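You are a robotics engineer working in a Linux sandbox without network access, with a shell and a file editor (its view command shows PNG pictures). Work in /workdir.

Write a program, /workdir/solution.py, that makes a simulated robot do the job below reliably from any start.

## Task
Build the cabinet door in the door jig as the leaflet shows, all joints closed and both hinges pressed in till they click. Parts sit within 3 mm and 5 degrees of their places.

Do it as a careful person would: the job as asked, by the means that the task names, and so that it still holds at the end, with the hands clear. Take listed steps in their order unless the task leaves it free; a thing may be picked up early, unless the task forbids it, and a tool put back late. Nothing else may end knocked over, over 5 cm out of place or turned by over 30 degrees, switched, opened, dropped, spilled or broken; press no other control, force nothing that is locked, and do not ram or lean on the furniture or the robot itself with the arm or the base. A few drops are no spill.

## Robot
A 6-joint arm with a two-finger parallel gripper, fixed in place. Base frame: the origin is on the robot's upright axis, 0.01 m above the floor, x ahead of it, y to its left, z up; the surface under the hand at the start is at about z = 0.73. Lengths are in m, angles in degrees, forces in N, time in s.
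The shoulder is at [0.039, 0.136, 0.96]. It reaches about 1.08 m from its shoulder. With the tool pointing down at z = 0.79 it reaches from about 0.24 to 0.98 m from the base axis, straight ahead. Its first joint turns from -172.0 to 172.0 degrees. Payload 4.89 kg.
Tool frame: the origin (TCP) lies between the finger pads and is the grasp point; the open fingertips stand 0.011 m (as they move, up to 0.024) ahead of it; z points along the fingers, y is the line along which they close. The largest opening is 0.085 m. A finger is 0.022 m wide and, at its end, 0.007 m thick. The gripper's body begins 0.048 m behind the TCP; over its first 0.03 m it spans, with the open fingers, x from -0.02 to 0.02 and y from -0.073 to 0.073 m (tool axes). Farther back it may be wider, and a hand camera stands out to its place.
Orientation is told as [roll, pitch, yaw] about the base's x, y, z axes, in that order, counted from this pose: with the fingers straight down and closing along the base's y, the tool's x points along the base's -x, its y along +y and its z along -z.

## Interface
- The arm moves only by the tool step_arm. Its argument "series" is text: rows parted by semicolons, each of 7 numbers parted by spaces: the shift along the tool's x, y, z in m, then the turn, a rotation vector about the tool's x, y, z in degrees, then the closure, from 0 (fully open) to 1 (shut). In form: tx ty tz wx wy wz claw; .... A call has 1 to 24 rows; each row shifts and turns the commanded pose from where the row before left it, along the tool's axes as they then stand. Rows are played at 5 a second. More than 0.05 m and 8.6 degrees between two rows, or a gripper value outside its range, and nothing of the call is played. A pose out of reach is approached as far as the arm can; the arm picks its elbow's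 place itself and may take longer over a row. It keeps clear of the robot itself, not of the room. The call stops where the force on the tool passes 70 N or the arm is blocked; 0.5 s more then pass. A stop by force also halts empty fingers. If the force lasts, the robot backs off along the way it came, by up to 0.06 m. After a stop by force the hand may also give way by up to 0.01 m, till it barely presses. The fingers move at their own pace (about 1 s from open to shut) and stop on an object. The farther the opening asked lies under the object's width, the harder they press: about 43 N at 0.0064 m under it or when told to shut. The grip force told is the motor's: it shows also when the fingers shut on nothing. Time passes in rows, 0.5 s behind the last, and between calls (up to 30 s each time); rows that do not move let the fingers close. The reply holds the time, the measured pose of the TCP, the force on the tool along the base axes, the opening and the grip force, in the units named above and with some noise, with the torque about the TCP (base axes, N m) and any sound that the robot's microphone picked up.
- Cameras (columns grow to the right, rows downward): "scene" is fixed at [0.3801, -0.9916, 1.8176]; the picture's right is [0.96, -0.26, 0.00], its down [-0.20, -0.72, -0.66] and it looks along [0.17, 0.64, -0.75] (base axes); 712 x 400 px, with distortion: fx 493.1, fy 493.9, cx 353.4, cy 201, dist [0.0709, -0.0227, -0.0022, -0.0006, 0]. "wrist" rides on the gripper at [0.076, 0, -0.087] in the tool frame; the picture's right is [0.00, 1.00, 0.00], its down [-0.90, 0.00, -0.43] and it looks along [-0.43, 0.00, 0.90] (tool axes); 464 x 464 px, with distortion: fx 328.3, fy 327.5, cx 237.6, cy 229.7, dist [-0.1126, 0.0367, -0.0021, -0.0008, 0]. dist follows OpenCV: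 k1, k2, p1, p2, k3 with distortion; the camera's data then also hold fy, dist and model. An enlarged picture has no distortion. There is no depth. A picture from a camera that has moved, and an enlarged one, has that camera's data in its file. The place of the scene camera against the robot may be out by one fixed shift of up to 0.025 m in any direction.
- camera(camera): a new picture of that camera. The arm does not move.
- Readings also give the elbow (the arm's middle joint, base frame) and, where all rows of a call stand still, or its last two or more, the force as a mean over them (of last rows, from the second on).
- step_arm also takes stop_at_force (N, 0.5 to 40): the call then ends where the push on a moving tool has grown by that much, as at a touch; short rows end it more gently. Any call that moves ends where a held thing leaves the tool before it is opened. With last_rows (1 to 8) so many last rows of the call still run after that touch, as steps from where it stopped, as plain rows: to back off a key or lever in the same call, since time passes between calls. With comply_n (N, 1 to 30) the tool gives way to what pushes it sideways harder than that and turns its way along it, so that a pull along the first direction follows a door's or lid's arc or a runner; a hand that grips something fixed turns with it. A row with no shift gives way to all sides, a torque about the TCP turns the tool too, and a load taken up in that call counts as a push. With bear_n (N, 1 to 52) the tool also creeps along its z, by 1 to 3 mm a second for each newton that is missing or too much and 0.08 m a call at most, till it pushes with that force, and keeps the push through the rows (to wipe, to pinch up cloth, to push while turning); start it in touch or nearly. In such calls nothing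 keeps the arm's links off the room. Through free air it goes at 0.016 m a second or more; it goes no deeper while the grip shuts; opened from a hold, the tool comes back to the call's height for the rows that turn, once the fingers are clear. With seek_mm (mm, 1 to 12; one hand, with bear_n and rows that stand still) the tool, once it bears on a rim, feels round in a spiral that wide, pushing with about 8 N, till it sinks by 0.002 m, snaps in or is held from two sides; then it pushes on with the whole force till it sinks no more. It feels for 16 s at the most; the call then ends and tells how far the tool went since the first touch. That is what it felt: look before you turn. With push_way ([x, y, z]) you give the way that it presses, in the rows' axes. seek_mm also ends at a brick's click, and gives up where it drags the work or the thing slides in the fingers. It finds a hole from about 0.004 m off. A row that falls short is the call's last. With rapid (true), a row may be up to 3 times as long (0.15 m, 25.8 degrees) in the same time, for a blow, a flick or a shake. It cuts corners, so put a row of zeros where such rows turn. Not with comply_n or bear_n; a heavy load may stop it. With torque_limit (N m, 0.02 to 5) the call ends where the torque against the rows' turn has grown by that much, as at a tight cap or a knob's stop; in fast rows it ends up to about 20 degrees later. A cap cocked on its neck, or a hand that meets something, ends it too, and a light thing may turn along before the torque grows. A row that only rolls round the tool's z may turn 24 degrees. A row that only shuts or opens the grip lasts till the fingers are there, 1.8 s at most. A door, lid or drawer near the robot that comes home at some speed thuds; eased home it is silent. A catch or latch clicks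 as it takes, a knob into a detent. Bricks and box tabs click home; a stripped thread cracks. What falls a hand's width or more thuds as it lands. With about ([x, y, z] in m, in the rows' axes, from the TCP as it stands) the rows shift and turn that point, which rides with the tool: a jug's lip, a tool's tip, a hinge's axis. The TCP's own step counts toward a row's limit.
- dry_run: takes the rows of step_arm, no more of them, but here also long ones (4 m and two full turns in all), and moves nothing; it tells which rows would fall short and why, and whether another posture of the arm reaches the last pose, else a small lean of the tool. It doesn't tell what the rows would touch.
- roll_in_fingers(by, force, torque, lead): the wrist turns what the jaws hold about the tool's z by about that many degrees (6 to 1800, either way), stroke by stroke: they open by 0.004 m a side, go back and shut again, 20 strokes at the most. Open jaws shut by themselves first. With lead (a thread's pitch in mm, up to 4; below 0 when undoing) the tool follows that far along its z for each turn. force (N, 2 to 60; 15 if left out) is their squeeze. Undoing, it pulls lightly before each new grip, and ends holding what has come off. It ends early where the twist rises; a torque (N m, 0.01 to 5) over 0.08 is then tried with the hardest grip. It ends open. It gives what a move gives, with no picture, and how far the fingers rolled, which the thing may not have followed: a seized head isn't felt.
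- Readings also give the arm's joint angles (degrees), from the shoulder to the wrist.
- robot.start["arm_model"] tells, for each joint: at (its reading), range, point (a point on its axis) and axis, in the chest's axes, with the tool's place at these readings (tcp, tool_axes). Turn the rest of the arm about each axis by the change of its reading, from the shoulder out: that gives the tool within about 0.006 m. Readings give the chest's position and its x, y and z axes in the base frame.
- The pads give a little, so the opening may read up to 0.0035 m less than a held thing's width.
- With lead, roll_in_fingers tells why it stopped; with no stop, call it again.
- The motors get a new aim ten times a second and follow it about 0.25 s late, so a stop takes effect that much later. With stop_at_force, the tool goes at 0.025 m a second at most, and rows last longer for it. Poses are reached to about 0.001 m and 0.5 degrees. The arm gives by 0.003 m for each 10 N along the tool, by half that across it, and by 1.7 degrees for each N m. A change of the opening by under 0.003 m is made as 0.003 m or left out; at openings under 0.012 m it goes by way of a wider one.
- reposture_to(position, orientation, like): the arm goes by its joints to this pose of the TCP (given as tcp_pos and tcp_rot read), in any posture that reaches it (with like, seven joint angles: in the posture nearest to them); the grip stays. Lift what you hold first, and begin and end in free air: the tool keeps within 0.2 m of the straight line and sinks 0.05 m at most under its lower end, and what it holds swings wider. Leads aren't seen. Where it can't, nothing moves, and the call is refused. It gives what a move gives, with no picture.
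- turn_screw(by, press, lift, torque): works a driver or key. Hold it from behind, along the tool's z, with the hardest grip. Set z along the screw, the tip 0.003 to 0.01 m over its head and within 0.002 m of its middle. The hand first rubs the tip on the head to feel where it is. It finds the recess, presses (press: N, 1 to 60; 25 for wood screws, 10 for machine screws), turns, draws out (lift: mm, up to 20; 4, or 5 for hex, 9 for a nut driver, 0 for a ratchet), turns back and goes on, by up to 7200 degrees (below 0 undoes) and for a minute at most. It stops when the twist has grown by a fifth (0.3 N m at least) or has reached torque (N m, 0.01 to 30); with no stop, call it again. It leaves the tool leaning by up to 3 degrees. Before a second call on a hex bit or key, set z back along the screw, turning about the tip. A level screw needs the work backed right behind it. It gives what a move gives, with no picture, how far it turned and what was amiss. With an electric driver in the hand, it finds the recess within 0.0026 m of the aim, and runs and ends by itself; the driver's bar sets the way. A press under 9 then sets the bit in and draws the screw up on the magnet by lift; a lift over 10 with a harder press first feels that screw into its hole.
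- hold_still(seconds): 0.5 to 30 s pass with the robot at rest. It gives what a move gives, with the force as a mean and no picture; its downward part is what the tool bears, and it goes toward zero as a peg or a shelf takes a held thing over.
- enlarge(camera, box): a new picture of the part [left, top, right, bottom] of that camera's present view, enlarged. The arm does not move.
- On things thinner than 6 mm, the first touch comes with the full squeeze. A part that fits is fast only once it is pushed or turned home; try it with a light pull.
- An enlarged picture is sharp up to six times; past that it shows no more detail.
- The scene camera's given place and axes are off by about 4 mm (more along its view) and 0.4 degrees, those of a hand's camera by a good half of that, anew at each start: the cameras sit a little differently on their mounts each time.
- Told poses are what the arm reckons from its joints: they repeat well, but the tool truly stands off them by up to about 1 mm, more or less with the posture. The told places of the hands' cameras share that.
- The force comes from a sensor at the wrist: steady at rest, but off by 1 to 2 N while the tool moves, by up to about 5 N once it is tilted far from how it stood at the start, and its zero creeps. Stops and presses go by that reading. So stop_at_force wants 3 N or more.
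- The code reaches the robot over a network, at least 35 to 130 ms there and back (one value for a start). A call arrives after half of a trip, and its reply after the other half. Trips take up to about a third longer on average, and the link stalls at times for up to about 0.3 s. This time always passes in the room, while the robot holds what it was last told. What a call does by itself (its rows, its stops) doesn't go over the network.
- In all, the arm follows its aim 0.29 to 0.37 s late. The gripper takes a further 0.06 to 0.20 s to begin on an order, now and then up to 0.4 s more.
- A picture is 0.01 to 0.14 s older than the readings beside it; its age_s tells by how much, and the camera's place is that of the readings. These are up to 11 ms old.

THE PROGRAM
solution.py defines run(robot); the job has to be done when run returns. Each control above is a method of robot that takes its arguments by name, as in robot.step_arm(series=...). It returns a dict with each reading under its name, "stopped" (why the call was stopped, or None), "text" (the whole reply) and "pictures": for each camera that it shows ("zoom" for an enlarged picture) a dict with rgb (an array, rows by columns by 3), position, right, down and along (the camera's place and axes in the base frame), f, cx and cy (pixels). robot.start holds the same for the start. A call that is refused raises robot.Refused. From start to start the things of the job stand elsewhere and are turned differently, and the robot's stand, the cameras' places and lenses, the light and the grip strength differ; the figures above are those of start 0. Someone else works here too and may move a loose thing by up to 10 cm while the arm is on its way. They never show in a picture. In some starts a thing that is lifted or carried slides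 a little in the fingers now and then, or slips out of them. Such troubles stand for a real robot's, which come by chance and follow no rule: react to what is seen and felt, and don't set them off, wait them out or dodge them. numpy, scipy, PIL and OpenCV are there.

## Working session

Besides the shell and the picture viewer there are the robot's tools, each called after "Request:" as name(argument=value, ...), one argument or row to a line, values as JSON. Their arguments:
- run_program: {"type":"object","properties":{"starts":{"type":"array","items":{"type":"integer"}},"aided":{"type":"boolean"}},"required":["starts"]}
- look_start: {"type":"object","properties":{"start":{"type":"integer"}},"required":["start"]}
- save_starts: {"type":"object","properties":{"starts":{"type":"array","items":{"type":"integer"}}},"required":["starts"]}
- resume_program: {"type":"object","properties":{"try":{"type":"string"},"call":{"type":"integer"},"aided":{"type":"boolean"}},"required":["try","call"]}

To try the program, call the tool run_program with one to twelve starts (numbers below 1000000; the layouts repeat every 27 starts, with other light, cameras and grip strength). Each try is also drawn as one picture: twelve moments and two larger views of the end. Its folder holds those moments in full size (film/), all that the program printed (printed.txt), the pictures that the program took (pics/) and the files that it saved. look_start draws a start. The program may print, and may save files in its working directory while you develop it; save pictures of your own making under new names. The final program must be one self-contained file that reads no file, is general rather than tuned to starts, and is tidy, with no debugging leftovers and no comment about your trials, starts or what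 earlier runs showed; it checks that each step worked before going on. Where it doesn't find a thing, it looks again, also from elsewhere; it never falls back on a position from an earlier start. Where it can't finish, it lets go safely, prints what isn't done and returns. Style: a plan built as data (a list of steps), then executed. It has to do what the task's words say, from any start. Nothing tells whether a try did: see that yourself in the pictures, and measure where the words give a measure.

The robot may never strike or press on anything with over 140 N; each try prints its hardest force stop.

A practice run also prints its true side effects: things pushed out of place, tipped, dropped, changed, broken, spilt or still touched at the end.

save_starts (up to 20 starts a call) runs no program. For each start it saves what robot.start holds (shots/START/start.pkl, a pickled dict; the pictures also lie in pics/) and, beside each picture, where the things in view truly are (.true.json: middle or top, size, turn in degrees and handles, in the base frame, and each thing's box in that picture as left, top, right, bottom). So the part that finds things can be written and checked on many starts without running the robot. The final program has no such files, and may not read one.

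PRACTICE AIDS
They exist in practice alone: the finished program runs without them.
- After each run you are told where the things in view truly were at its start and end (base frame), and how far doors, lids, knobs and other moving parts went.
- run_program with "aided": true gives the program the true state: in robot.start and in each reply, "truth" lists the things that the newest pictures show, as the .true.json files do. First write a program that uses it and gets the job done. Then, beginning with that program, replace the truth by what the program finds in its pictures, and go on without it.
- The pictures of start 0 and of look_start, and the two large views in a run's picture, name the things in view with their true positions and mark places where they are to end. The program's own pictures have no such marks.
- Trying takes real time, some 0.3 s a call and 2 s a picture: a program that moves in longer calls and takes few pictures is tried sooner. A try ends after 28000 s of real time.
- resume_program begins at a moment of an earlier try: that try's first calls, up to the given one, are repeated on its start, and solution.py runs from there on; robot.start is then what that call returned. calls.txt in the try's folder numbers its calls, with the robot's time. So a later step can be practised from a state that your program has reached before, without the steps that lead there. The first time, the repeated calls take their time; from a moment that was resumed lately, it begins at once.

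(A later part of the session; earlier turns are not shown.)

View /workdir/t/a.png

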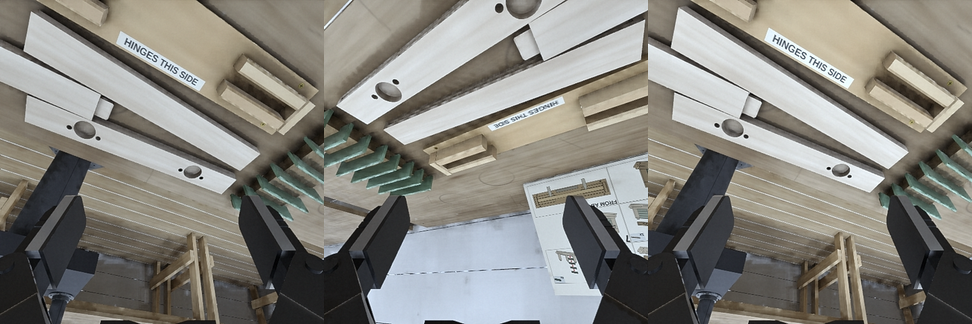

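```bash
cd /workdir && wc -l src/*.py && cat build.sh ed.py lg.sh && cat src/a_math.py src/b_shapes.py src/c_parts.py
```

```text
   101 src/a_math.py
   124 src/b_shapes.py
   160 src/c_parts.py
   182 src/d_arm.py
   284 src/e_eye.py
   111 src/f_find.py
   113 src/g_room.py
   350 src/h_bench.py
    54 src/i_grips.py
   314 src/j_hands.py
   393 src/k_build.py
    37 src/l_plan.py
  2223 total
#!/bin/bash
# usage: build.sh            -> final program
#        build.sh dev_x.py   -> sources + dev tools + that run file
cd /workdir
if [ -z "$1" ]; then cat src/*.py > solution.py; else cat src/*.py dev_tools.py "$@" > solution.py; fi
python3 -c "import ast;ast.parse(open('solution.py').read())" && wc -l solution.py
def sub(f,a,b,n=1):
    f='/workdir/'+(f if '.' in f else [x for x in __import__('glob').glob('src/*.py',root_dir='/workdir') if x.startswith('src/'+f)][0])
    s=open(f).read(); assert s.count(a)>=1 and (n==0 or s.count(a)==n),(f,s.count(a),a[:60]); open(f,'w').write(s.replace(a,b))
def span(f,a,z,b):
    "replace from a up to (not including) z"
    f='/workdir/'+(f if '.' in f else [x for x in __import__('glob').glob('src/*.py',root_dir='/workdir') if x.startswith('src/'+f)][0])
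    s=open(f).read(); assert s.count(a)==1,(f,s.count(a),a[:60]); i=s.index(a); j=s.index(z,i+len(a)) if z else len(s); open(f,'w').write(s[:i]+b+s[j:])
#!/bin/bash
# lg.sh RUN from to [width]
grep -v "  vs \|changed by as much\|checkpoint" /workdir/runs/$1/log.txt | awk -F'[][ ]' -v a=$2 -v b=$3 '$2>=a && $2<=b' | sed 's/, /,/g; s/ cpu [01]$//; s/ [0-9]*s\]/]/; s/  */ /g' | cut -c1-${4:-170}
"""Builds the cabinet door of the leaflet upright in the door jig.

Things are found by fitting their edges to pictures of the hand camera. The door's frame has its
origin on the jig's floor, X along the jig (to the right as seen from the hinge side), Y away from
the hinge side and Z up; each part's own frame lies as it does in the finished door.
"""
import functools
import itertools
from collections import namedtuple

import cv2
import numpy as np
from scipy.spatial import ConvexHull
from scipy.spatial.transform import Rotation

MM = 0.001
X, Y, Z = np.eye(3)


class Setback(Exception):
    """A step did not work out, but it may be tried again."""


class GiveUp(Exception):
    """The job cannot be finished."""


# ---------------------------------------------------------------- poses

def pose(rotation=None, place=(0, 0, 0)):
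    T = np.eye(4)
    if rotation is not None:
        T[:3, :3] = rotation
    T[:3, 3] = place
    return T


def shift(x=0.0, y=0.0, z=0.0):
    return pose(place=(x, y, z))


def turn(axis, degrees):
    return pose(cv2.Rodrigues(np.radians(degrees) * np.asarray(axis, float))[0])


def twist(six):
    """The pose for a shift and a rotation vector (radians)."""
    return pose(cv2.Rodrigues(np.array(six[3:], float))[0], six[:3])


def untwist(T):
    return np.r_[T[:3, 3], Rotation.from_matrix(T[:3, :3]).as_rotvec()]


def inv(T):
    return pose(T[:3, :3].T, -T[:3, :3].T @ T[:3, 3])


def apply(T, points):
    return np.asarray(points) @ T[:3, :3].T + T[:3, 3]


def moved(T, vector):
    """T shifted by a vector of the outer frame."""
    return pose(T[:3, :3], T[:3, 3] + vector)


def apart(A, B):
    """Distance (m) and angle (degrees) between two poses."""
    cosine = (np.trace(A[:3, :3].T @ B[:3, :3]) - 1) / 2
    return np.linalg.norm(A[:3, 3] - B[:3, 3]), np.degrees(np.arccos(np.clip(cosine, -1, 1)))


def between(A, B, share):
    return A @ twist(share * untwist(inv(A) @ B))


def line(A, B, step, step_degrees=7.0):
    """Poses from A (left out) to B, at most a step apart."""
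    distance, angle = apart(A, B)
    count = max(1, int(np.ceil(max(distance / step, angle / step_degrees) - 1e-6)))
    return [between(A, B, (i + 1) / count) for i in range(count)]


def unit(vector):
    return vector / np.linalg.norm(vector, axis=-1, keepdims=True)


def evenly(items, count):
    return items[np.linspace(0, len(items) - 1, count).astype(int)]


def heading(vector):
    return np.degrees(np.arctan2(vector[1], vector[0]))


def tool_down(yaw=0.0, pitch=0.0):
    """The tool pointing down, pitched toward its camera's side and then yawed."""
    return turn(Z, yaw) @ turn(Y, pitch + 180)


# ---------------------------------------------------------------- shapes

class Solid:
    """A convex piece, given by its corners in mm."""

    def __init__(self, corners):
        self.corners = np.asarray(corners, float) * MM
        self.hull = ConvexHull(self.corners)
        self.planes = np.unique(self.hull.equations.round(7), axis=0)
        low, high = self.corners.min(0), self.corners.max(0)
        self.middle, self.half = (low + high) / 2, (high - low) / 2

    def edges(self):
        """(end, end, normal, normal) of each edge."""
        hull = self.hull
        for i, neighbours in enumerate(hull.neighbors):
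            for k, j in enumerate(neighbours):
                n1, n2 = hull.equations[i, :3], hull.equations[j, :3]
                if i < j and n1 @ n2 < 0.9999:
                    a, b = self.corners[np.delete(hull.simplices[i], k)]
                    yield a, b, n1, n2

    def holds(self, points):
        return (points @ self.planes[:, :3].T + self.planes[:, 3]).max(1) < 1e-6


def block(x, y, z):
    """A box over three ranges in mm; a single number is a width about zero."""
    spans = [(-s / 2, s / 2) if np.isscalar(s) else s for s in (x, y, z)]
    return Solid(list(itertools.product(*spans)))


def layers(*rectangles):
    """A solid through rectangles, each (x range, y range, z) as for block."""
    corners = []
    for x, y, z in rectangles:
        spans = [(-s / 2, s / 2) if np.isscalar(s) else s for s in (x, y)]
        corners += itertools.product(*spans, [z])
    return Solid(corners)


def ring(x, y, z, diameter, sides=24):
    """Points of a circle about an axis along Y."""
    angles = np.arange(sides) * 2 * np.pi / sides
    return [(x + diameter / 2 * np.cos(a), y, z + diameter / 2 * np.sin(a)) for a in angles]


class Shape:
    """A rigid thing made of solids, with outlines (polygon, normal) drawn on its faces.

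    It keeps points along all edges, each with the edge's direction and the normals of its two faces,
    and points spread over its skin. Twins are the half turns that leave it looking the same.
    """

    def __init__(self, name, colour, solids, outlines=(), twins=(), spacing=4.0):
        self.name, self.colour, self.solids = name, colour, solids
        self.twins = [np.eye(4)] + [turn(axis, 180) for axis in twins]
        self.corners = np.vstack([s.corners for s in solids])
        self.middle = (self.corners.min(0) + self.corners.max(0)) / 2
        self.radius = np.linalg.norm(self.corners - self.middle, axis=1).max()
        self.planes = np.vstack([s.planes for s in solids])
        self.first_planes = np.cumsum([0] + [len(s.planes) for s in solids[:-1]])
        edges, skin = [], []
        for solid in solids:
            others = [s for s in solids if s is not solid]
            edges.append(self._edge_points(solid, others, spacing))
            skin.append(self._skin_points(solid, others, 2 * spacing))
        for polygon, normal in outlines:
            ends = np.asarray(polygon, float) * MM
            edges += [self._along(a, b, np.r_[normal, normal, np.zeros(6)], spacing)
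                      for a, b in zip(ends, np.roll(ends, 1, 0))]
        self.points, self.tangents, *rest = np.hsplit(np.vstack(edges), 6)
        self.normals, self.across = np.array(rest[:2]), np.array(rest[2:])
        bend = (self.normals[0] * self.normals[1]).sum(1)
        self.sharp = (bend > 0.99999) | (bend < 0.9)
        self.lengthwise = np.abs(self.tangents[:, np.ptp(self.corners, axis=0).argmax()]) > 0.9
        self.skin, self.skin_normals = np.hsplit(np.vstack(skin), 2)

    def hides(self, eye, points):
        """Which points lie behind the shape, as seen from the eye."""
        at_eye = self.planes[:, :3] @ eye + self.planes[:, 3] + 0.15 * MM
        rate = (points - eye) @ self.planes[:, :3].T + 1e-12
        crossing = -at_eye / rate
        enter = np.maximum.reduceat(np.where(rate < 0, crossing, 0), self.first_planes, axis=1)
        leave = np.minimum.reduceat(np.where(rate > 0, crossing, 1), self.first_planes, axis=1)
        return (np.maximum(enter, 0) < np.minimum(leave, 1)).any(1)

    @staticmethod
    def _along(a, b, extra, spacing):
        length = np.linalg.norm(b - a) / MM
        count = max(1, round(length / spacing), min(4, int(length - spacing + 2.6)))
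        points = a + np.outer((np.arange(count) + 0.5) / count, b - a)
        return np.c_[points, np.tile(np.r_[unit(b - a), extra], (count, 1))]

    def _edge_points(self, solid, others, spacing):
        """The solid's edge points, less seams against others, each with the ways across its two faces."""
        rows = np.vstack([self._along(a, b, np.r_[n1, n2], spacing) for a, b, n1, n2 in solid.edges()])
        points, _, n1, n2 = np.hsplit(rows, 4)
        keep = np.ones(len(rows), bool)
        for own, other in ((n1, n2), (n2, n1)):
            inward = unit((own * other).sum(1, keepdims=True) * own - other)
            for neighbour in others:
                keep &= ~neighbour.holds(points - 0.2 * MM * inward - 0.02 * MM * own)
                keep &= ~neighbour.holds(points + 0.2 * MM * inward + 0.02 * MM * own)
            room = -(points @ solid.planes[:, :3].T + solid.planes[:, 3])
            rate = inward @ solid.planes[:, :3].T
            width = np.where(rate > 1e-4, room / np.maximum(rate, 1e-4), 1).min(1, keepdims=True)
            rows = np.c_[rows, inward * width]
        return rows[keep]

    @staticmethod
    def _skin_points(solid, others, spacing):
        triangles = solid.corners[solid.hull.simplices]
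        areas = np.linalg.norm(np.cross(triangles[:, 1] - triangles[:, 0], triangles[:, 2] - triangles[:, 0]), axis=1) / 2
        dice = np.random.default_rng(0)
        chosen = dice.choice(len(areas), int(areas.sum() / (spacing * MM) ** 2) + 1, p=areas / areas.sum())
        points = (dice.dirichlet([1.5] * 3, len(chosen))[..., None] * triangles[chosen]).sum(1)
        normals = solid.hull.equations[chosen, :3]
        keep = np.ones(len(points), bool)
        for neighbour in others:
            keep &= ~neighbour.holds(points + 0.1 * MM * normals)
        return np.c_[points, normals][keep]


# ---------------------------------------------------------------- the kit (mm)

PALE, YELLOW, GREEN, GREY = range(4)


def rectangle(x, y, z):
    return [(x[0], y[0], z), (x[1], y[0], z), (x[1], y[1], z), (x[0], y[1], z)]


def jig_shape():
    solids = [block(440, 90, (-12, 0))]
    for end in (1, -1):
        foot, top = end * np.array([195.8, 213.8]), end * np.array([198.8, 210.8])
        solids.append(layers((foot, 55.8, 0), (foot, 55.8, 25), (top, 55.8, 28)))
        for side in (1, -1):
            run, foot, top = (end * 85, end * 195), side * np.array([9.9, 27.9]), side * np.array([12.9, 24.9])
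            solids.append(layers((run, foot, 0), (run, foot, 25), (run, top, 28)))
    return Shape("door jig", YELLOW, solids, [(LABEL, Z)], spacing=6)


def stile_shape(name, groove_side, cups=()):
    """Two walls and, between them, the back, the groove's floor from mortise to mortise and the ends."""
    core = [(390, (-25, 1))] + [(np.multiply(x, end), z) for end in (1, -1)
                                for x, z in (((11.5, 153.5), (1, 16)), ((186.5, 195), (1, 25)))]
    solids = [block(390, (3.55, 9.5), 50), block(390, (-9.5, -3.55), 50)]
    solids += [block(x, 7.1, np.multiply(z, groove_side)) for x, z in core]
    outlines = []
    for x in cups:
        outlines += [(ring(x, -9.5, 2.5, 35.4), -Y)] + [(ring(x + d, -9.5, -3.5, 8.8, 10), -Y) for d in (-24, 24)]
    return Shape(name, PALE, solids, outlines, [] if cups else [Z])


def rail_shape(name, width, grooves):
    tenon = width - 18
    core = (-width / 2 if grooves == 1 else -tenon / 2, tenon / 2)
    solids = [block(width, (3.55, 9.5), 144), block(width, (-9.5, -3.55), 144), block(core, 19, 144),
              layers((tenon - 3, 3.6, -94), (tenon, 6.35, -91.5), (tenon, 6.35, 91.5), (tenon - 3, 3.6, 94))]
    return Shape(name, PALE, solids, twins=[X] if grooves == 1 else [X, Y, Z], spacing=3.5)


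def hinge_shape():
    rim = ((12.9, 18.7), (29.6, 3), (30.9, 0.5), (30.9, -11), (29.9, -13), (27.9, -14))
    flange = [(side * x, y, z) for side in (1, -1) for y in (-1.7, 0) for x, z in rim]
    arm = [(side * x, y, z) for side in (1, -1) for y in (-62.6, -11.7)
           for x, z in ((7.5, 1.5), (8.75, 2.7), (8.75, 14.2), (7.5, 15.4))]
    cup = ring(0, 0, 0, 34.6) + ring(0, 8.8, 0, 34.6) + ring(0, 11.3, 0, 30.6)
    dowels = [ring(x, 0, -6, 7.6, 15) + ring(x, 8, -6, 7.6, 15) + ring(x, 10, -6, 5.2, 15) for x in (-24, 24)]
    solids = [Solid(corners) for corners in (arm, flange, cup, *dowels)] + [block(12.5, (-12.5, -1.7), (0.2, 11.2))]
    return Shape("cup hinge", GREY, solids, spacing=2.5)


CUPS = (-105, 105)
LABEL = rectangle((-65, 65), (-42, -26), 0)
JIG = jig_shape()
PLAIN_STILE = stile_shape("plain stile", 1)
HINGE_STILE = stile_shape("hinge stile", -1, cups=CUPS)
END_RAIL = rail_shape("end rail", 50, grooves=1)
CENTER_RAIL = rail_shape("center rail", 40, grooves=2)
SLAT = Shape("slat", GREEN, [layers((136, 3, -19.75), (139, 6, -17.25), (139, 6, 17.25), (136, 3, 19.75))],
             twins=[X, Y, Z], spacing=3.5)
HINGE = hinge_shape()
RAIL_BLOCK = Shape("rail block", YELLOW, [block(90, 220, 32)], twins=[Z], spacing=6)
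SLAT_BLOCK = Shape("slat block", YELLOW, [block(90, 300, 22)], twins=[Z], spacing=6)
RACK_SLOTS = [shift(0, (36 * i - 126) * MM, 18.75 * MM) for i in range(8)]
SLAT_ROW = Shape("row of slats", GREEN, [Solid(apply(slot, SLAT.corners) / MM) for slot in RACK_SLOTS],
                 twins=[Z], spacing=6)
LEAFLET = Shape("leaflet", GREY, [block(420, 326, 3)], spacing=12)


def laid(shape, rotation, lift=0.0):
    """The pose with this rotation in which the shape's lowest point is at the height lift."""
    return shift(z=lift - apply(rotation, shape.corners)[:, 2].min()) @ rotation


def on_face(normal):
    """A rotation that turns this outward normal down."""
    return pose(Rotation.align_vectors([-Z], [normal])[0].as_matrix())


@functools.lru_cache(maxsize=None)
def resting_poses(shape):
    """The ways in which the shape can lie on a level top."""
    if shape is LEAFLET:
        return [laid(shape, turn(X, 54))]
    if shape is SLAT_ROW:
        return resting_poses(SLAT_BLOCK)
    if shape is HINGE:
        planes = ConvexHull(shape.corners).equations[:, :3]
        rough = [(0, -0.28, -0.96), Y, (0, -0.05, 1), (0.68, -0.1, 0.72), (-0.68, -0.1, 0.72)]
        faces = [planes[(planes @ normal).argmax()] for normal in rough]
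    else:
        faces = {END_RAIL: [Y, X, -X], CENTER_RAIL: [Y, X], SLAT: [-Z, Y], PLAIN_STILE: [-Z, Y, Z],
                 HINGE_STILE: [Y, -Y, -Z, Z]}.get(shape, [-Z])
    return [laid(shape, on_face(normal)) for normal in faces]


@functools.lru_cache(maxsize=None)
def lying_poses(shape):
    """The resting poses, and those lying on other things or leaning on low ones."""
    poses = resting_poses(shape) + [shift(z=11 * MM) @ T for T in resting_poses(shape)]
    if shape is not HINGE:
        slopes = np.degrees(np.arcsin(np.array([16, 33, 52, 73]) * MM / (2 * shape.radius)))
        poses += [slanted(shape, 0, 0, lift) for lift in (19, 30, 39)] + [slanted(shape, 0, roll, 0) for roll in (18, 36, 60)]
        poses += [slanted(shape, slope, 0, 0) for slope in slopes] + [slanted(shape, 1.5 * slope, 0, 12) for slope in slopes[:2]]
    return poses


def slanted(shape, slope, roll, lift):
    """A board lying on its face, rolled about its length, with one end raised and all lifted (mm)."""
    long, across = (Z, X) if shape in (END_RAIL, CENTER_RAIL) else (X, Z)
    return laid(shape, on_face(Y) @ turn(across, slope) @ turn(long, roll), lift * MM)


@functools.lru_cache(maxsize=None)
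def fallen_poses(shape):
    """Further poses in which a part may come to rest after a fall."""
    if shape is HINGE:
        return [laid(shape, turn(axis, tilt) @ T, lift * MM) for T in resting_poses(shape)
                for axis, tilt, lift in [(X, 0, 20), (X, 0, 31), (X, 0, 39), *itertools.product((X, Y), (20, -20), [0])]]
    slopes = np.degrees(np.arcsin(np.array([0, 14, 28, 42, 60, 85, 110]) * MM / (2 * shape.radius)))
    rolls = range(-180, 180, 30) if shape is HINGE_STILE else range(-90, 91, 30 if shape is PLAIN_STILE else 18)
    return [slanted(shape, slope, roll, lift) for roll in rolls for lift, count in ((0, 7), (12, 3), (22, 2)) for slope in slopes[:count]]


KIT = {JIG: 1, PLAIN_STILE: 1, HINGE_STILE: 1, END_RAIL: 2, CENTER_RAIL: 1, HINGE: 2,
       SLAT: 8, SLAT_BLOCK: 1, RAIL_BLOCK: 1, LEAFLET: 1}

# A part goes into its seat along a way, over a stroke (mm) from its first touch at the joints (mm, by the
# seats that receive it). The hand may let go of it where no more than the coast (mm) is left.
Seat = namedtuple("Seat", "name shape pose way stroke coast joints")


def seats():
    yield Seat("jig", JIG, np.eye(4), -Z, 0, 0, {})
    yield Seat("plain stile", PLAIN_STILE, shift(z=0.025), -Z, 28, 0, {"jig": (0, 0, 28)})
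    for name, shape, x in (("center rail", CENTER_RAIL, 0), ("left rail", END_RAIL, -170), ("right rail", END_RAIL, 170)):
        yield Seat(name, shape, shift(x * MM, 0, 0.122) @ turn(Z, 180 * (x > 0)), -Z, 22, 0, {"plain stile": (x, 0, 50)})
    for bay, side in (("left", -1), ("right", 1)):
        joints = {f"{bay} rail": (side * 152, 0, 216), "center rail": (side * 13, 0, 216)}
        for i, foot in enumerate(41 + 39.5 * np.arange(4)):
            yield Seat(f"{bay} slat {i + 1}", SLAT, shift(side * 0.0825, 0, (foot + 19.75) * MM), -Z, 216 - foot, 182 - foot, joints)
    tenons = {"left rail": (-170, 0, 216), "center rail": (0, 0, 216), "right rail": (170, 0, 216)}
    yield Seat("hinge stile", HINGE_STILE, shift(z=0.219), -Z, 22, 17, tenons)
    for name, x in zip(("left hinge", "right hinge"), CUPS):
        yield Seat(name, HINGE, shift(x * MM, -0.0095, 0.2215), Y, 11.3, 0, {"hinge stile": (x, -9.5, 221.5)})


SEATS = {seat.name: seat for seat in seats()}

# Where a stile that lies on the wrong side is set down to be gripped anew: leaning on the jig's front,
# or on the rails with its cups to the back.
HEEL = shift(0, 9.5 * MM, -25 * MM)
DETOURS = {PLAIN_STILE: [SEATS["plain stile"]._replace(pose=shift(y=-42.3 * MM) @ turn(X, -30) @ inv(HEEL), stroke=4)],
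           HINGE_STILE: [SEATS["hinge stile"]._replace(pose=SEATS["hinge stile"].pose @ turn(Z, 180))]}
# How closing fingers may rock a leaning part about its foot.
ROCKING = {PLAIN_STILE: [heel @ turn(X, 16) @ inv(heel) for heel in (HEEL, turn(Z, 180) @ HEEL)]}
# For parts that look nearly the same from both edges: the turn that brings X onto the grooved edge.
GROOVES = {END_RAIL: np.eye(4), PLAIN_STILE: turn(Y, -90), HINGE_STILE: turn(Y, 90)}
```

```bash
cd /workdir && cat src/d_arm.py src/g_room.py src/h_bench.py
```

```text
# ---------------------------------------------------------------- the arm

OPEN = 0.0851
CAMERA = shift(0.0754, 0.0003, -0.0862) @ turn(Y, -25.5) @ turn(Z, 90)


def finger_reach(gap):
    """How far the fingertips stand ahead of the TCP at this opening."""
    return min(0.0243, np.sqrt(0.0571 ** 2 - (gap / 2 - 0.005) ** 2) - 0.032)


@functools.lru_cache(maxsize=None)
def hand_solids(gap_mm):
    """The hand in the tool frame: two pads, then the rest of the fingers, the body and the camera."""
    half, tip = gap_mm / 2, finger_reach(gap_mm * MM) / MM
    finger = [(22, (half, half + 7.5), (tip - 37.5, tip)),
              (15, (half + 7, half + 13.5), (tip - 41, tip - 6)),
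              (28, (half + 1, half + 18), (tip - 58, tip - 38)),
              (28, (half + 15, half + 32), (tip - 62, tip - 44)),
              (39, (half * 0.5, half * 0.55 + 51), (tip - 80, tip - 56))]
    solids = [block(x, np.sort(np.multiply(y, side)), z) for x, y, z in finger for side in (1, -1)]
    return solids + [block(39, 130 + gap_mm * 0.2, (-95, -48)), block(75, 75, (-196, -99)),
                     block((-53, -30), 36, (-123, -83)), block((38, 72), 10, (-127, -102)),
                     block((66, 98), 25, (-115, -82))]


class Kinematics:
    """Joint angles (degrees) against tool poses, elbow up and wrist not flipped."""

    def __init__(self, start):
        model = start["arm_model"]
        point, axis = np.array(model["point"]), np.array(model["axis"])
        sideways = axis[1]

        def length(a, b):
            return np.linalg.norm(np.cross(point[b] - point[a], sideways))

        self.shoulder = point[0] + start["chest position"]
        self.upper, self.fore = length(1, 3), length(3, 4)
        self.wrist = (point[5] - point[6]) @ axis[5]
        self.offset = (point[6] - point[0]) @ sideways
        self.hand = (model["tcp"] - point[5]) @ axis[6]
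        self.low, self.high = np.delete(np.array(model["range"]), 2, 0).T + [[4], [-4]]
        self.low[2], self.high[2] = 14, 150
        self.low[3] = 15
        self.low[5], self.high[5] = self.low[5] - 2, self.high[5] + 2
        self.low[4], self.high[4] = 22, 158

    def angles(self, T, slack=0):
        """The joint angles for a tool pose, or None where it is out of easy reach."""
        w = T[:3, 3] - self.hand * T[:3, 2] - self.shoulder
        span = np.hypot(w[0], w[1])
        if span < 0.22:
            return None
        base = heading(w) - np.degrees(np.arcsin(self.offset / span))
        M = turn(Z, -base)[:3, :3] @ T[:3, :3] * [-1, 1, -1]
        lean, swing, roll = np.arctan2(M[0, 2], M[2, 2]), -np.arcsin(np.clip(M[1, 2], -1, 1)), np.arctan2(M[1, 0], M[1, 1])
        out = np.sqrt(span ** 2 - self.offset ** 2) - self.wrist * np.cos(lean)
        up = w[2] + self.wrist * np.sin(lean)
        cosine = (out ** 2 + up ** 2 - self.upper ** 2 - self.fore ** 2) / (2 * self.upper * self.fore)
        if abs(cosine) > 1:
            return None
        elbow = np.arccos(cosine)
        lift = np.arctan2(out, up) - np.arctan2(self.fore * np.sin(elbow), self.upper + self.fore * cosine)
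        q = np.r_[base, np.degrees([lift, elbow, lift + elbow - lean, np.pi / 2 - swing, -roll])]
        return q if np.all(q >= self.low - slack) and np.all(q <= self.high + slack) else None

    def frames(self, q):
        """The frames of the shoulder, the elbow, the first and the last wrist joint, and the tool."""
        shoulder = moved(turn(Z, q[0]) @ turn(Y, q[1]), self.shoulder)
        elbow = shoulder @ shift(z=self.upper) @ turn(Y, q[2])
        first = elbow @ shift(z=self.fore) @ turn(Y, -q[3])
        last = first @ shift(self.wrist, self.offset) @ turn(X, 90 - q[4])
        return shoulder, elbow, first, last, last @ shift(z=-self.hand) @ tool_down(-q[5])

    def tool(self, q):
        return self.frames(q)[-1]

    def balls(self, q):
        """Middles and radii of balls that cover the arm's links."""
        _, elbow, first, last, _ = self.frames(q)
        middles = [apply(elbow, [(0, y, 0) for y in (0, 0.07, 0.14)]),
                   apply(elbow, [(0, 0.007, z) for z in np.linspace(0.06, self.fore, 8)]),
                   apply(first, [(0, -0.015, 0), (0, 0.07, 0), (-0.015, self.offset, 0), (0.05, self.offset, 0)]),
                   apply(last, [(0, 0, 0.015), (0, 0, -0.04)])]
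        return np.vstack(middles), np.r_[[0.07] * 3, [0.052] * 14]


class Arm:
    """Plays tool poses as rows and keeps track of the commanded pose."""

    def __init__(self, robot):
        self.robot = robot
        self.kinematics = Kinematics(robot.start)
        self.reading = robot.start
        self.aim = self.at
        self.opening = self.gap
        self.heard = ""

    @property
    def at(self):
        rotation = Rotation.from_euler("xyz", self.reading["tcp_rot"], degrees=True).as_matrix()
        return pose(rotation * [-1, 1, -1], self.reading["tcp_pos"])

    @property
    def gap(self):
        return self.reading["finger_gap"]

    @property
    def force(self):
        return np.array(self.reading["ft_force"])

    @property
    def torque(self):
        return np.array(self.reading["wrist_torque"])

    @property
    def angles(self):
        return np.delete(self.reading["joint angles"], 2)

    def play(self, poses, rest=0, **options):
        """Go through the poses, one a row, then rest for some rows. True if nothing stopped the arm."""
        poses = list(poses) + [poses[-1]] * rest
        closure = np.clip(1 - self.opening / OPEN, 0, 1)
        for first in range(0, len(poses), 24):
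            rows, way = [], [self.aim]
            for T in poses[first:first + 24]:
                step = untwist(inv(way[-1]) @ T)
                move, spin = step[:3].round(4), np.degrees(step[3:]).round(1)
                rows.append(" ".join(f"{v:.4f}" for v in (*move, *spin, closure)))
                way.append(way[-1] @ twist(np.r_[move, np.radians(spin)]))
            self.reading = self.robot.step_arm(series="; ".join(rows), **options)
            self.heard += self.reading["text"]
            self.aim = way[-1]
            halted = bool(self.reading["stopped"]) or "out of reach" in self.reading["text"]
            if halted:
                self.aim = self._nearest(way)
            distance, angle = apart(self.aim, self.at)
            slack = np.linalg.norm(self.force) / 10 + (0 if rest > 1 and first + 24 >= len(poses) else 0.5)
            if distance > (0.9 + 4 * slack) * MM or angle > 0.6 + 1.5 * slack:
                self.aim = self.at
            if halted:
                return False
        return True

    def _nearest(self, way):
        here = self.at
        fine = [way[0]] + [T for a, b in zip(way, way[1:]) for T in line(a, b, 0.3 * MM, 0.2)]
        return min(fine, key=lambda T: np.dot(apart(T, here), (1, MM)))

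    def go(self, T, step=0.04, rest=0, **options):
        return self.play(line(self.aim, T, step), rest, **options)

    def feed(self, way, legs, force):
        """Go along a way by legs of (length, step) in mm. False if the push grew by the force before the end."""
        counts = [(length, round(length / step)) for length, step in legs]
        gone = np.cumsum([length / count for length, count in counts for _ in range(count)])
        return self.play([moved(self.aim, way * length * MM) for length in gone], stop_at_force=force)

    def wait(self, rows=2):
        self.play([self.aim] * rows)

    def set_opening(self, gap):
        self.opening = gap
        self.wait(2)

    def settle(self, T, points, way, tolerance):
        """Bring these points of the tool frame where pose T puts them, most exactly across a way.

        The arm drops very small changes of its aim, so each try comes in from a step aside on all axes.
        """
        correction = np.zeros(6)
        for attempt in range(7):
            aim = T @ twist(correction)
            aside = moved(pose(turn(np.ones(3), 1.2)[:3, :3] @ aim[:3, :3], aim[:3, 3]), np.array([-2.5, 2.5, 3]) * MM)
            self.play(line(self.aim, aside, 0.02) + [aside, aim], rest=3)
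            miss = np.linalg.norm((apply(self.at, points) - apply(T, points)) * (1 - 0.7 * np.abs(way)), axis=1).max()
            if miss < tolerance * (1 + attempt / 5):
                return
            correction += 0.5 * untwist(inv(self.at) @ T)


# ---------------------------------------------------------------- keeping clear

Boxes = namedtuple("Boxes", "middles axes halves")


def boxes(*placed):
    """The boxes round the solids of each (solids, pose)."""
    rows = [(apply(T, solid.middle), T[:3, :3], solid.half) for solids, T in placed for solid in solids]
    return Boxes(*map(np.array, zip(*rows)))


def carried(group, T):
    return Boxes(apply(T, group.middles), T[:3, :3] @ group.axes, group.halves)


def boxes_of(thing, place=None):
    return boxes((thing.shape.solids, thing.pose if place is None else place))


@functools.lru_cache(maxsize=None)
def hand_boxes(gap_mm):
    return boxes((hand_solids(gap_mm), np.eye(4)))


def ball_gaps(middles, radii, group):
    """The distance from each ball to each box."""
    local = np.einsum("abi,bij->abj", middles[:, None] - group.middles, group.axes)
    return np.linalg.norm(np.maximum(np.abs(local) - group.halves, 0), axis=2) - radii[:, None]


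def box_gap(first, second, enough=0.05):
    """The least distance between two groups of boxes, up to enough; below zero where they overlap."""
    i, j = np.nonzero(ball_gaps(first.middles, np.linalg.norm(first.halves, axis=1), second) < enough)
    if not len(i):
        return enough
    A, B = first.axes[i].transpose(0, 2, 1), second.axes[j].transpose(0, 2, 1)
    axes = unit(np.concatenate([A, B, np.cross(A[:, :, None], B[:, None]).reshape(-1, 9, 3) + 1e-9], axis=1))
    gaps = np.abs(axes @ (first.middles[i] - second.middles[j])[..., None])
    gaps -= np.abs(axes @ first.axes[i]) @ first.halves[i, :, None] + np.abs(axes @ second.axes[j]) @ second.halves[j, :, None]
    return min(enough, gaps.max(1).min())


class Room:
    """Tells how far the robot, with what it holds, keeps from the bench and the things on it."""

    def __init__(self, kinematics, level, things):
        self.kinematics = kinematics
        self.things = boxes(*[(thing.shape.solids, thing.pose) for thing in things]) if things else None
        top = Boxes(np.array([[1.3, 0, level - 0.5]]), np.eye(3)[None], np.array([[1, 2, 0.5]]))
        self.all = Boxes(*map(np.concatenate, zip(top, self.things))) if things else top

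    def clearance(self, tool, gap, load=None):
        """Below zero where the pose is out of reach or touches. The load is boxes in the tool frame."""
        q = self.kinematics.angles(tool)
        if q is None:
            return -1.0
        middles, radii = self.kinematics.balls(q)
        hand = carried(hand_boxes(round(gap / MM)), tool)
        gaps = [ball_gaps(middles, radii, self.all).min() - 5 * MM, box_gap(hand, self.all),
                ball_gaps(middles[:10], radii[:10], hand).min()]
        if load is not None:
            load = carried(load, tool)
            gaps += [box_gap(load, self.all), ball_gaps(middles, radii, load).min()]
        return min(gaps)

    def passes(self, poses, gap, load, margin):
        return all(self.clearance(T, gap, load) >= margin for T in poses)

    def swing(self, A, B):
        """Poses from A to B with all joints turning evenly, or None."""
        start, end = self.kinematics.angles(A, slack=5), self.kinematics.angles(B)
        if start is None or end is None:
            return None
        fine = [self.kinematics.tool(q) for q in np.linspace(start, end, int(np.abs(end - start).max()) + 2)[1:-1]]
        poses = [A]
        for T, following in zip(fine, fine[1:] + [B]):
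            distance, angle = apart(poses[-1], following)
            if distance > 0.042 or angle > 7:
                poses.append(T)
        return poses[1:] + [B]

    def routes(self, start, goal, gap, load):
        """Free ways from start to goal, each as poses, the short ones first."""
        margin = np.clip(min(self.clearance(T, gap, load) for T in (start, goal)) - 2 * MM, 1 * MM, 0.025)

        def raised(T):
            inward = -unit(T[:3, 3] * [1, 1, 0])
            ways = [[T] + line(T, moved(T, up * Z + back * inward), 0.04)
                    for up, back in ((0.07, 0), (0.15, 0), (0.05, 0.1), (0.15, 0.12), (0.25, 0), (0.25, 0.08),
                                     (0.33, 0.05), (0.3, 0.2), (0.1, 0.22))]
            least = min(margin, self.clearance(T, gap, load))
            return [[T]] + [way for way in ways if self.passes(way[1:], gap, load, max(least, -0.01))]

        def stops(A, B):
            yield []
            dice = np.random.default_rng(0)
            ends = self.kinematics.angles(A, slack=5), self.kinematics.angles(B)
            for _ in range(8 if all(q is not None for q in ends) else 0):
                yield [self.kinematics.tool(np.mean(ends, 0) + dice.normal([0, -20, 10, 0, 0, 0], [20, 12, 15, 25, 10, 40]))]

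        pairs = sorted(itertools.product(raised(start), raised(goal)), key=lambda pair: len(pair[0]) + len(pair[1]))
        searches = [(out, home, stops(out[-1], home[-1])) for out, home in pairs]
        for _ in range(9):
            for out, home, choices in searches:
                corners = [out[-1], *next(choices, []), home[-1]]
                legs = [self.swing(a, b) for a, b in zip(corners, corners[1:])]
                if all(leg and self.passes(leg[::3] + leg[1::3] + leg[2::3], gap, load, margin) for leg in legs):
                    way = out + [T for leg in legs for T in leg] + home[-2::-1]
                    halves = [between(a, b, share) for a, b in zip(way, way[1:]) for share in (0.33, 0.67)]
                    if self.passes(halves[2:], gap, load, margin / 2):
                        yield way[1:]


# ---------------------------------------------------------------- the bench

COARSE = (8, 7, 6, 5, 4, 3, 2.5, 2, 1.5)
FINE = (3, 2.5, 2, 1.5, 1, 0.8, 0.6, 0.5)
FIXED = spread(1e-4, 1e-5)
STANDING = spread((10, 10, 0.4), (0.1, 0.1, 6))
PARTS = PLAIN_STILE, HINGE_STILE, END_RAIL, CENTER_RAIL, SLAT, HINGE
FURNITURE = JIG, RAIL_BLOCK, SLAT_BLOCK, SLAT_ROW
SIDE_STAND = -1
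BENCH_AREA = (0.33, -0.9), (1.25, 0.72)
WORK_SPACE = block(300, 1150, 2)
SWEEP = ([(0.62, y, 0, 8) for y in (0.34, 0.08, -0.18, -0.44)] + [(0.83, y, 0, -6) for y in (-0.44, -0.18, 0.08, 0.34)]
         + [(0.7, y, 75, -4) for y in (0.38, 0.16, -0.06, -0.3)] + [(0.72, y, -85, -4) for y in (-0.5, -0.26, -0.02, 0.22)]
         + [(0.72, y, -160, -4) for y in (0.1, -0.14)])


def bench_colour(views):
    return np.median(np.vstack([view.rgb[view.clear][::7] for view in views]), axis=0)


def believable(shape):
    """The likeness from which a thing counts as seen."""
    return {HINGE: 0.42, JIG: 0.3, LEAFLET: 0.15, SLAT_BLOCK: 0.15, SLAT: 0.42}.get(shape, 0.5)


def gazing(point, distance, yaw, pitch):
    """The tool pose that has the point amid the part of the picture that the fingers leave free."""
< truncated lines 323-387 >
...inv(camera), points)
        flat = np.clip(local[:, :2] / np.maximum(local[:, 2:], 0.02), -0.56 * size / lens["f"], 0.56 * size / lens["f"])
        square = (flat ** 2).sum(1, keepdims=True)
        pixels = lens["f"] * flat * (1 + lens["dist"][0] * square + lens["dist"][1] * square ** 2) + (lens["cx"], lens["cy"])
        half = size * np.clip(((np.ptp(pixels, axis=0) / 2 + border) / size).max(), 1 / 12, 1 / 2)
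        middle = np.clip((pixels.min(0) + pixels.max(0)) / 2, half, size - half)
        return [int(v) for v in (*(middle - half), *(middle + half))]

    def snap(self, *subjects):
        """Views of the hand camera: the whole picture, and one enlarged on each set of points that it shows."""
        def view_of(box):
            view = HandView(self.robot.enlarge(camera="wrist", box=box)["pictures"]["zoom"], stand, self.arm.gap)
            if self.tint is not None:
                view.develop(self.tint)
            return view

        stand, side = next(self.stands), len(self.robot.start["pictures"]["wrist"]["rgb"])
        whole = view_of([0, 0, side, side])
        camera = self.eye.camera(whole)
        frames = [self.frame("wrist", camera, points, 14) for points in subjects
                  if np.abs(whole.project(apply(inv(camera), points.mean(0))) - whole.centre).max() < side / 2]
        return [whole] + [view_of(box) for box in frames if box[2] - box[0] < 0.82 * side]

    def side_view(self, points):
        """A view of the fixed camera, enlarged on these points."""
        arm, box = self.arm, self.frame("scene", self.side_camera, points, 14)
        view = SideView(self.robot.enlarge(camera="scene", box=box)["pictures"]["zoom"], SIDE_STAND, arm.gap,
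                        self.side_camera, arm.at, arm.kinematics.balls(arm.angles))
        if self.side_tint is None:
            self.side_tint = bench_colour([view])
        view.develop(self.side_tint)
        return view

    def sweep(self, turned=0):
        """Views of the whole bench from high above."""
        self.arm.opening = OPEN
        views = []
        for x, y, yaw, pitch in SWEEP:
            tool = gazing((x, y, 0.74), 0.43, yaw + turned, pitch)
            if self.room().clearance(tool, OPEN) > 0.01:
                self.travel(tool)
                views += self.snap()
        return views

    def stands_for(self, thing, count, distance, sides=()):
        """Tool poses that show the thing from well apart, if possible also from the given sides."""
        room, options = self.room(), []
        marks = apply(thing.pose, evenly(thing.shape.skin, 30))
        others = [(inv(other.pose), other) for other in self.things
                  if other is not thing and np.linalg.norm(other.middle - thing.middle) < other.shape.radius + distance]
        for yaw, pitch in itertools.product(range(-150, 151, 30), (22, 5, -15, -32)[:3 + bool(len(sides))]):
            for reach in (distance, distance + 0.08, distance + 0.16):
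                tool = gazing(thing.middle, reach, yaw, pitch)
                eye = (tool @ CAMERA)[:3, 3]
                ray = unit(thing.middle - eye)
                if room.clearance(tool, OPEN) > 0.02:
                    hidden = np.zeros(len(marks), bool)
                    for back, other in others:
                        hidden |= other.shape.hides(apply(back, eye), apply(back, marks))
                    options.append((tool, ray, 2 * hidden.mean() + 2 * (reach - distance), self.arm.kinematics.angles(tool)))
                    break
        chosen, rays, q = [], [], self.arm.angles
        for side in [*sides, *[np.zeros(3)] * count][:min(count, len(options))]:
            def cost(option):
                parted = min([np.linalg.norm(option[1] - ray) for ray in rays], default=0)
                return option[2] + 2 * option[1] @ side - 2 * min(parted, 0.75) + np.abs(option[3] - q).max() / 250
            tool, ray, _, q = options.pop(min(range(len(options)), key=lambda i: cost(options[i])))
            chosen.append(tool)
            rays.append(ray)
        return chosen

    def look_at(self, thing, count=2, distance=0.25, sides=(), enlarged=True):
        stands, views = self.stands_for(thing, count, distance, sides), []
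        while stands:
            turns = [np.abs(self.arm.kinematics.angles(tool) - self.arm.angles).max() for tool in stands]
            self.travel(stands.pop(int(np.argmin(turns))))
            if self.arm.gap < OPEN - 2 * MM:
                self.arm.set_opening(OPEN)
            views += self.snap(*[thing.corners] * enlarged)
        return views

    # ---- finding

    def showing(self, thing, views, scene, least=0.15, most=8):
        """Those views that show the thing best, and at least this share of it."""
        def shown(view):
            share = self.eye.unhidden(view, thing, marks, scene).mean()
            return (share > least) * share / np.linalg.norm(self.eye.camera(view)[:3, 3] - thing.middle)

        marks = evenly(thing.shape.skin, 40)
        shares = [shown(view) for view in views]
        return [views[i] for i in np.argsort(shares)[::-1][:most] if shares[i] > 0]

    def fitted(self, shape, place, views, reaches=COARSE, instead=None, leeway=spread(10, 6)):
        """A thing fitted from this pose and its likeness, which is nil inside another thing and less in mid-air."""
        thing, scene = Thing(shape, place), [other for other in self.things if other is not instead]
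        views, wanted = self.showing(thing, views, scene), min(3, len(views))
        self.eye.fit([thing], views, scene, reaches, {thing: STANDING if shape in FURNITURE else leeway})
        sunk = -box_gap(boxes_of(thing), self.room(without=[instead, *self.all(LEAFLET)]).all)
        doubled = any(other.shape is shape and mismatch(shape, other.pose, thing.pose) < 5 * MM for other in scene)
        if doubled or sunk > overlap_allowed(shape):
            return thing, 0.0
        afloat = sunk < -4 * MM
        return thing, self.eye.likeness(thing, views, scene) * min(1, len(views) / wanted) * (0.75 if afloat else 1)

    def likeliest(self, evidence, views, shapes, count=10, **search):
        """The thing of these shapes that the views bear out best, or None."""
        tried = [self.fitted(shape, T, views) for shape in shapes for T in evidence.guesses(shape, count, **search)]
        thing, likeness = max(tried, key=lambda pair: pair[1], default=(None, 0))
        return thing if thing and likeness > believable(thing.shape) else None

    def evidence(self, views):
        evidence = Evidence(self.eye, views, *BENCH_AREA, self.level)
        for thing in self.things:
            if thing.seat is None or thing.shape is PLAIN_STILE:
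                evidence.erase(thing)
        return evidence

    def find_level(self, views):
        """The bench's height and, roughly, the camera's seat, from the hinge stile that lies flat on the bench."""
        postures = [shift(z=lift) @ resting_poses(HINGE_STILE)[0] for lift in np.arange(0, 0.07, Evidence.LAYER)]
        tried = []
        for place in Evidence(self.eye, views, *BENCH_AREA, 0.705, 17).guesses(HINGE_STILE, 4, postures):
            for end_for_end in (0, 180):
                eye, stile = Eye(), Thing(HINGE_STILE, place @ turn(Y, end_for_end))
                eye.fit([stile], views, [], (12, 12, 10) + COARSE, {stile: spread(10, (0.3, 6, 0.3))}, learn_mount=True)
                tried.append((eye.likeness(stile, views, []), eye, stile))
        likeness, eye, stile = max(tried, key=lambda item: item[0], default=(0, None, None))
        if likeness < believable(HINGE_STILE):
            raise Setback("the bench was not found")
        self.eye, self.level = eye, stile.middle[2] - 9.5 * MM

    def missing(self):
        return [shape for shape, count in KIT.items() if len(self.all(shape)) < count]

    def add_rack(self, row, views):
        """Add the slat block and its slats. The row found may be out by a slot: its end slats tell."""
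        def ends_seen(place):
            return min(self.fitted(SLAT, place @ RACK_SLOTS[i], views, COARSE[3:])[1] for i in (0, -1))

        place = max((row.pose @ shift(y=slots * 36 * MM) for slots in (0, 1, -1)), key=ends_seen)
        self.things += [Thing(SLAT_BLOCK, place)] + [Thing(SLAT, place @ slot) for slot in RACK_SLOTS]

    def find_missing(self, views):
        """Add what the views show of the things not found yet. Returns the names of needed ones still missing."""
        evidence = self.evidence(views)
        if SLAT_BLOCK in self.missing() and (row := self.likeliest(evidence, views, [SLAT_ROW], 8, postures=resting_poses(SLAT_ROW))):
            self.add_rack(row, views)
        searches = [([shape], {"count": 5, "postures": resting_poses(shape)[:1]}) for shape in (HINGE_STILE, PLAIN_STILE, JIG, RAIL_BLOCK)]
        searches += [([LEAFLET], {"count": 4, "postures": resting_poses(LEAFLET), "yaws": (-135, -45)}), ([HINGE_STILE, PLAIN_STILE], {})]
        searches += [([END_RAIL, CENTER_RAIL], {}), ([HINGE], {"count": 20}), ([SLAT], {"count": 20})]
        searches += [([shape], {"count": 20, "postures": fallen_poses(shape)}) for shape in PARTS]
        for shapes, search in searches:
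            while thing := self.likeliest(evidence, views, [shape for shape in shapes if shape in self.missing()], **search):
                self.things.append(thing)
                evidence.erase(thing)
        return [shape.name for shape in self.missing() if shape not in (LEAFLET, RAIL_BLOCK)]

    def forget_moved(self, views):
        """Forget the loose things that the views ought to show and do not."""
        for thing in self.loose(*PARTS, RAIL_BLOCK):
            if len(self.showing(thing, views, [other for other in self.things if other is not thing], least=0.6)) > 1:
                if self.fitted(thing.shape, thing.pose, views, FINE, instead=thing)[1] < 0.5 * believable(thing.shape):
                    self.things.remove(thing)

    def lose(self, thing, why):
        """Strike a part off, to be looked for again about where it was."""
        self.things.remove(thing)
        self.last_seen = apply(thing.place(self.arm.at), thing.shape.middle)
        raise Setback(f"the {thing.shape.name} {why}")

    def find_again(self):
        """Look for lost parts: round where one was last seen, then all over the bench."""
        spot = Thing(HINGE, shift(*self.last_seen[:2], self.level + 0.02))
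        for look in (lambda: self.look_at(spot, 5, 0.36, enlarged=False), self.sweep, lambda: self.sweep(turned=35)):
            views = look()
            self.find_missing(views)
            self.forget_moved(views)
            missing = self.find_missing(views)
            if not missing:
                self.last_seen = None
                return
        raise GiveUp("not found again: " + ", ".join(missing))

    def orient_jig(self, views):
        """Turn the jig's frame so that its label, which marks the hinge side, lies toward -Y."""
        strip = np.array([(x, y, 0) for x in range(-62, 63, 4) for y in (-40, -28)]) * MM

        def whiteness(T):
            shares = [np.zeros(5)]
            for view in views:
                pixels = view.project(apply(inv(self.eye.camera(view)) @ T, strip))
                shares.append(sample(view.colours, pixels[None])[0, view.shows(pixels), GREY])
            return np.concatenate(shares).mean()

        self.jig.pose = max((self.jig.pose, self.jig.pose @ turn(Z, 180)), key=whiteness)

    def calibrate(self, views):
        """Learn the camera's seat and the bench's height from the large things, seen from all round."""
        large = self.all(JIG, PLAIN_STILE, HINGE_STILE, RAIL_BLOCK, END_RAIL, CENTER_RAIL)
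        self.eye.fit(large, views, self.things, FINE, learn_mount=True)
        feet = [2 * thing.middle[2] - np.sort(thing.corners[:, 2])[-4:].mean()
                for thing in self.all(PLAIN_STILE, HINGE_STILE, RAIL_BLOCK)]
        self.level = float(np.median(feet))
        self.jig.pose = shift(*self.jig.pose[:2, 3], self.level + 12 * MM) @ turn(Z, heading(self.jig.pose[:3, 0]))
        self.eye.fit([self.jig], views, self.things, FINE, {self.jig: spread((2, 2, 0.05), (0.01, 0.01, 1))})
        slats = self.all(SLAT)
        self.eye.fit(slats, views, self.things, COARSE[3:], {slat: spread((4, 1, 1), 0.3) for slat in slats})

    def calibrate_side(self):
        """Learn where the fixed camera truly stands, from the things that the hand camera has found."""
        marks = self.all(JIG, PLAIN_STILE, HINGE_STILE, RAIL_BLOCK, END_RAIL, CENTER_RAIL) + self.all(SLAT)[::3]
        fixed = dict.fromkeys(marks, FIXED)

        def tried(camera, views, reaches):
            for view in views:
                view.told = camera
            camera = camera @ self.eye.fit(marks, views, self.things, reaches, fixed, sway=spread(12, 0.4))[SIDE_STAND]
            for view in views:
                view.told = camera
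            return np.mean([self.eye.support(mark, views, self.things) for mark in marks]), camera

        wide = [self.side_view(np.vstack([thing.corners for thing in self.all(JIG, HINGE_STILE)]))]
        starts = [self.side_camera @ shift(x, y) for x, y in itertools.product(np.linspace(-0.03, 0.03, 5), repeat=2)]
        _, self.side_camera = max((tried(start, wide, (12, 10, 8, 6, 4, 3)) for start in starts), key=lambda pair: pair[0])
        subjects = [self.all(*shapes) for shapes in ([JIG], [HINGE_STILE, PLAIN_STILE], [SLAT], [RAIL_BLOCK, CENTER_RAIL])]
        close = [self.side_view(np.vstack([thing.corners for thing in things])) for things in subjects]
        _, self.side_camera = tried(self.side_camera, close, FINE)

    def identify(self, views):
        self.tint = bench_colour(views)
        for view in views:
            view.develop(self.tint)
        self.find_level(views)
        return self.find_missing(views)

    def survey(self):
        """Find the jig and every part."""
        self.things, self.level = [], 0.8
        views = self.sweep()
        if self.identify(views):
            views += self.sweep(turned=35)
            if missing := self.find_missing(views):
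                raise Setback("not found: " + ", ".join(missing))
        self.jig, = self.all(JIG)
        self.jig.seat = SEATS["jig"]
        along = self.jig.pose[:3, 0]
        ends = [apply(self.jig.pose, block((end * 70, end * 220), (-110, 45), (0, 30)).corners) for end in (1, -1)]
        for tool in sorted(self.stands_for(self.jig, 3, 0.34, (along, -along)), key=lambda T: -self.arm.kinematics.angles(T)[5]):
            self.travel(tool)
            views += self.snap(*ends)
        self.orient_jig(views)
        self.calibrate(views)
        self.stand_clear()
        self.calibrate_side()
        corners = np.vstack([thing.corners for thing in self.things] + [self.jig.middle + WORK_SPACE.corners])
        self.area = ConvexHull(corners[corners[:, 2] < self.level + 0.03, :2]).equations
```

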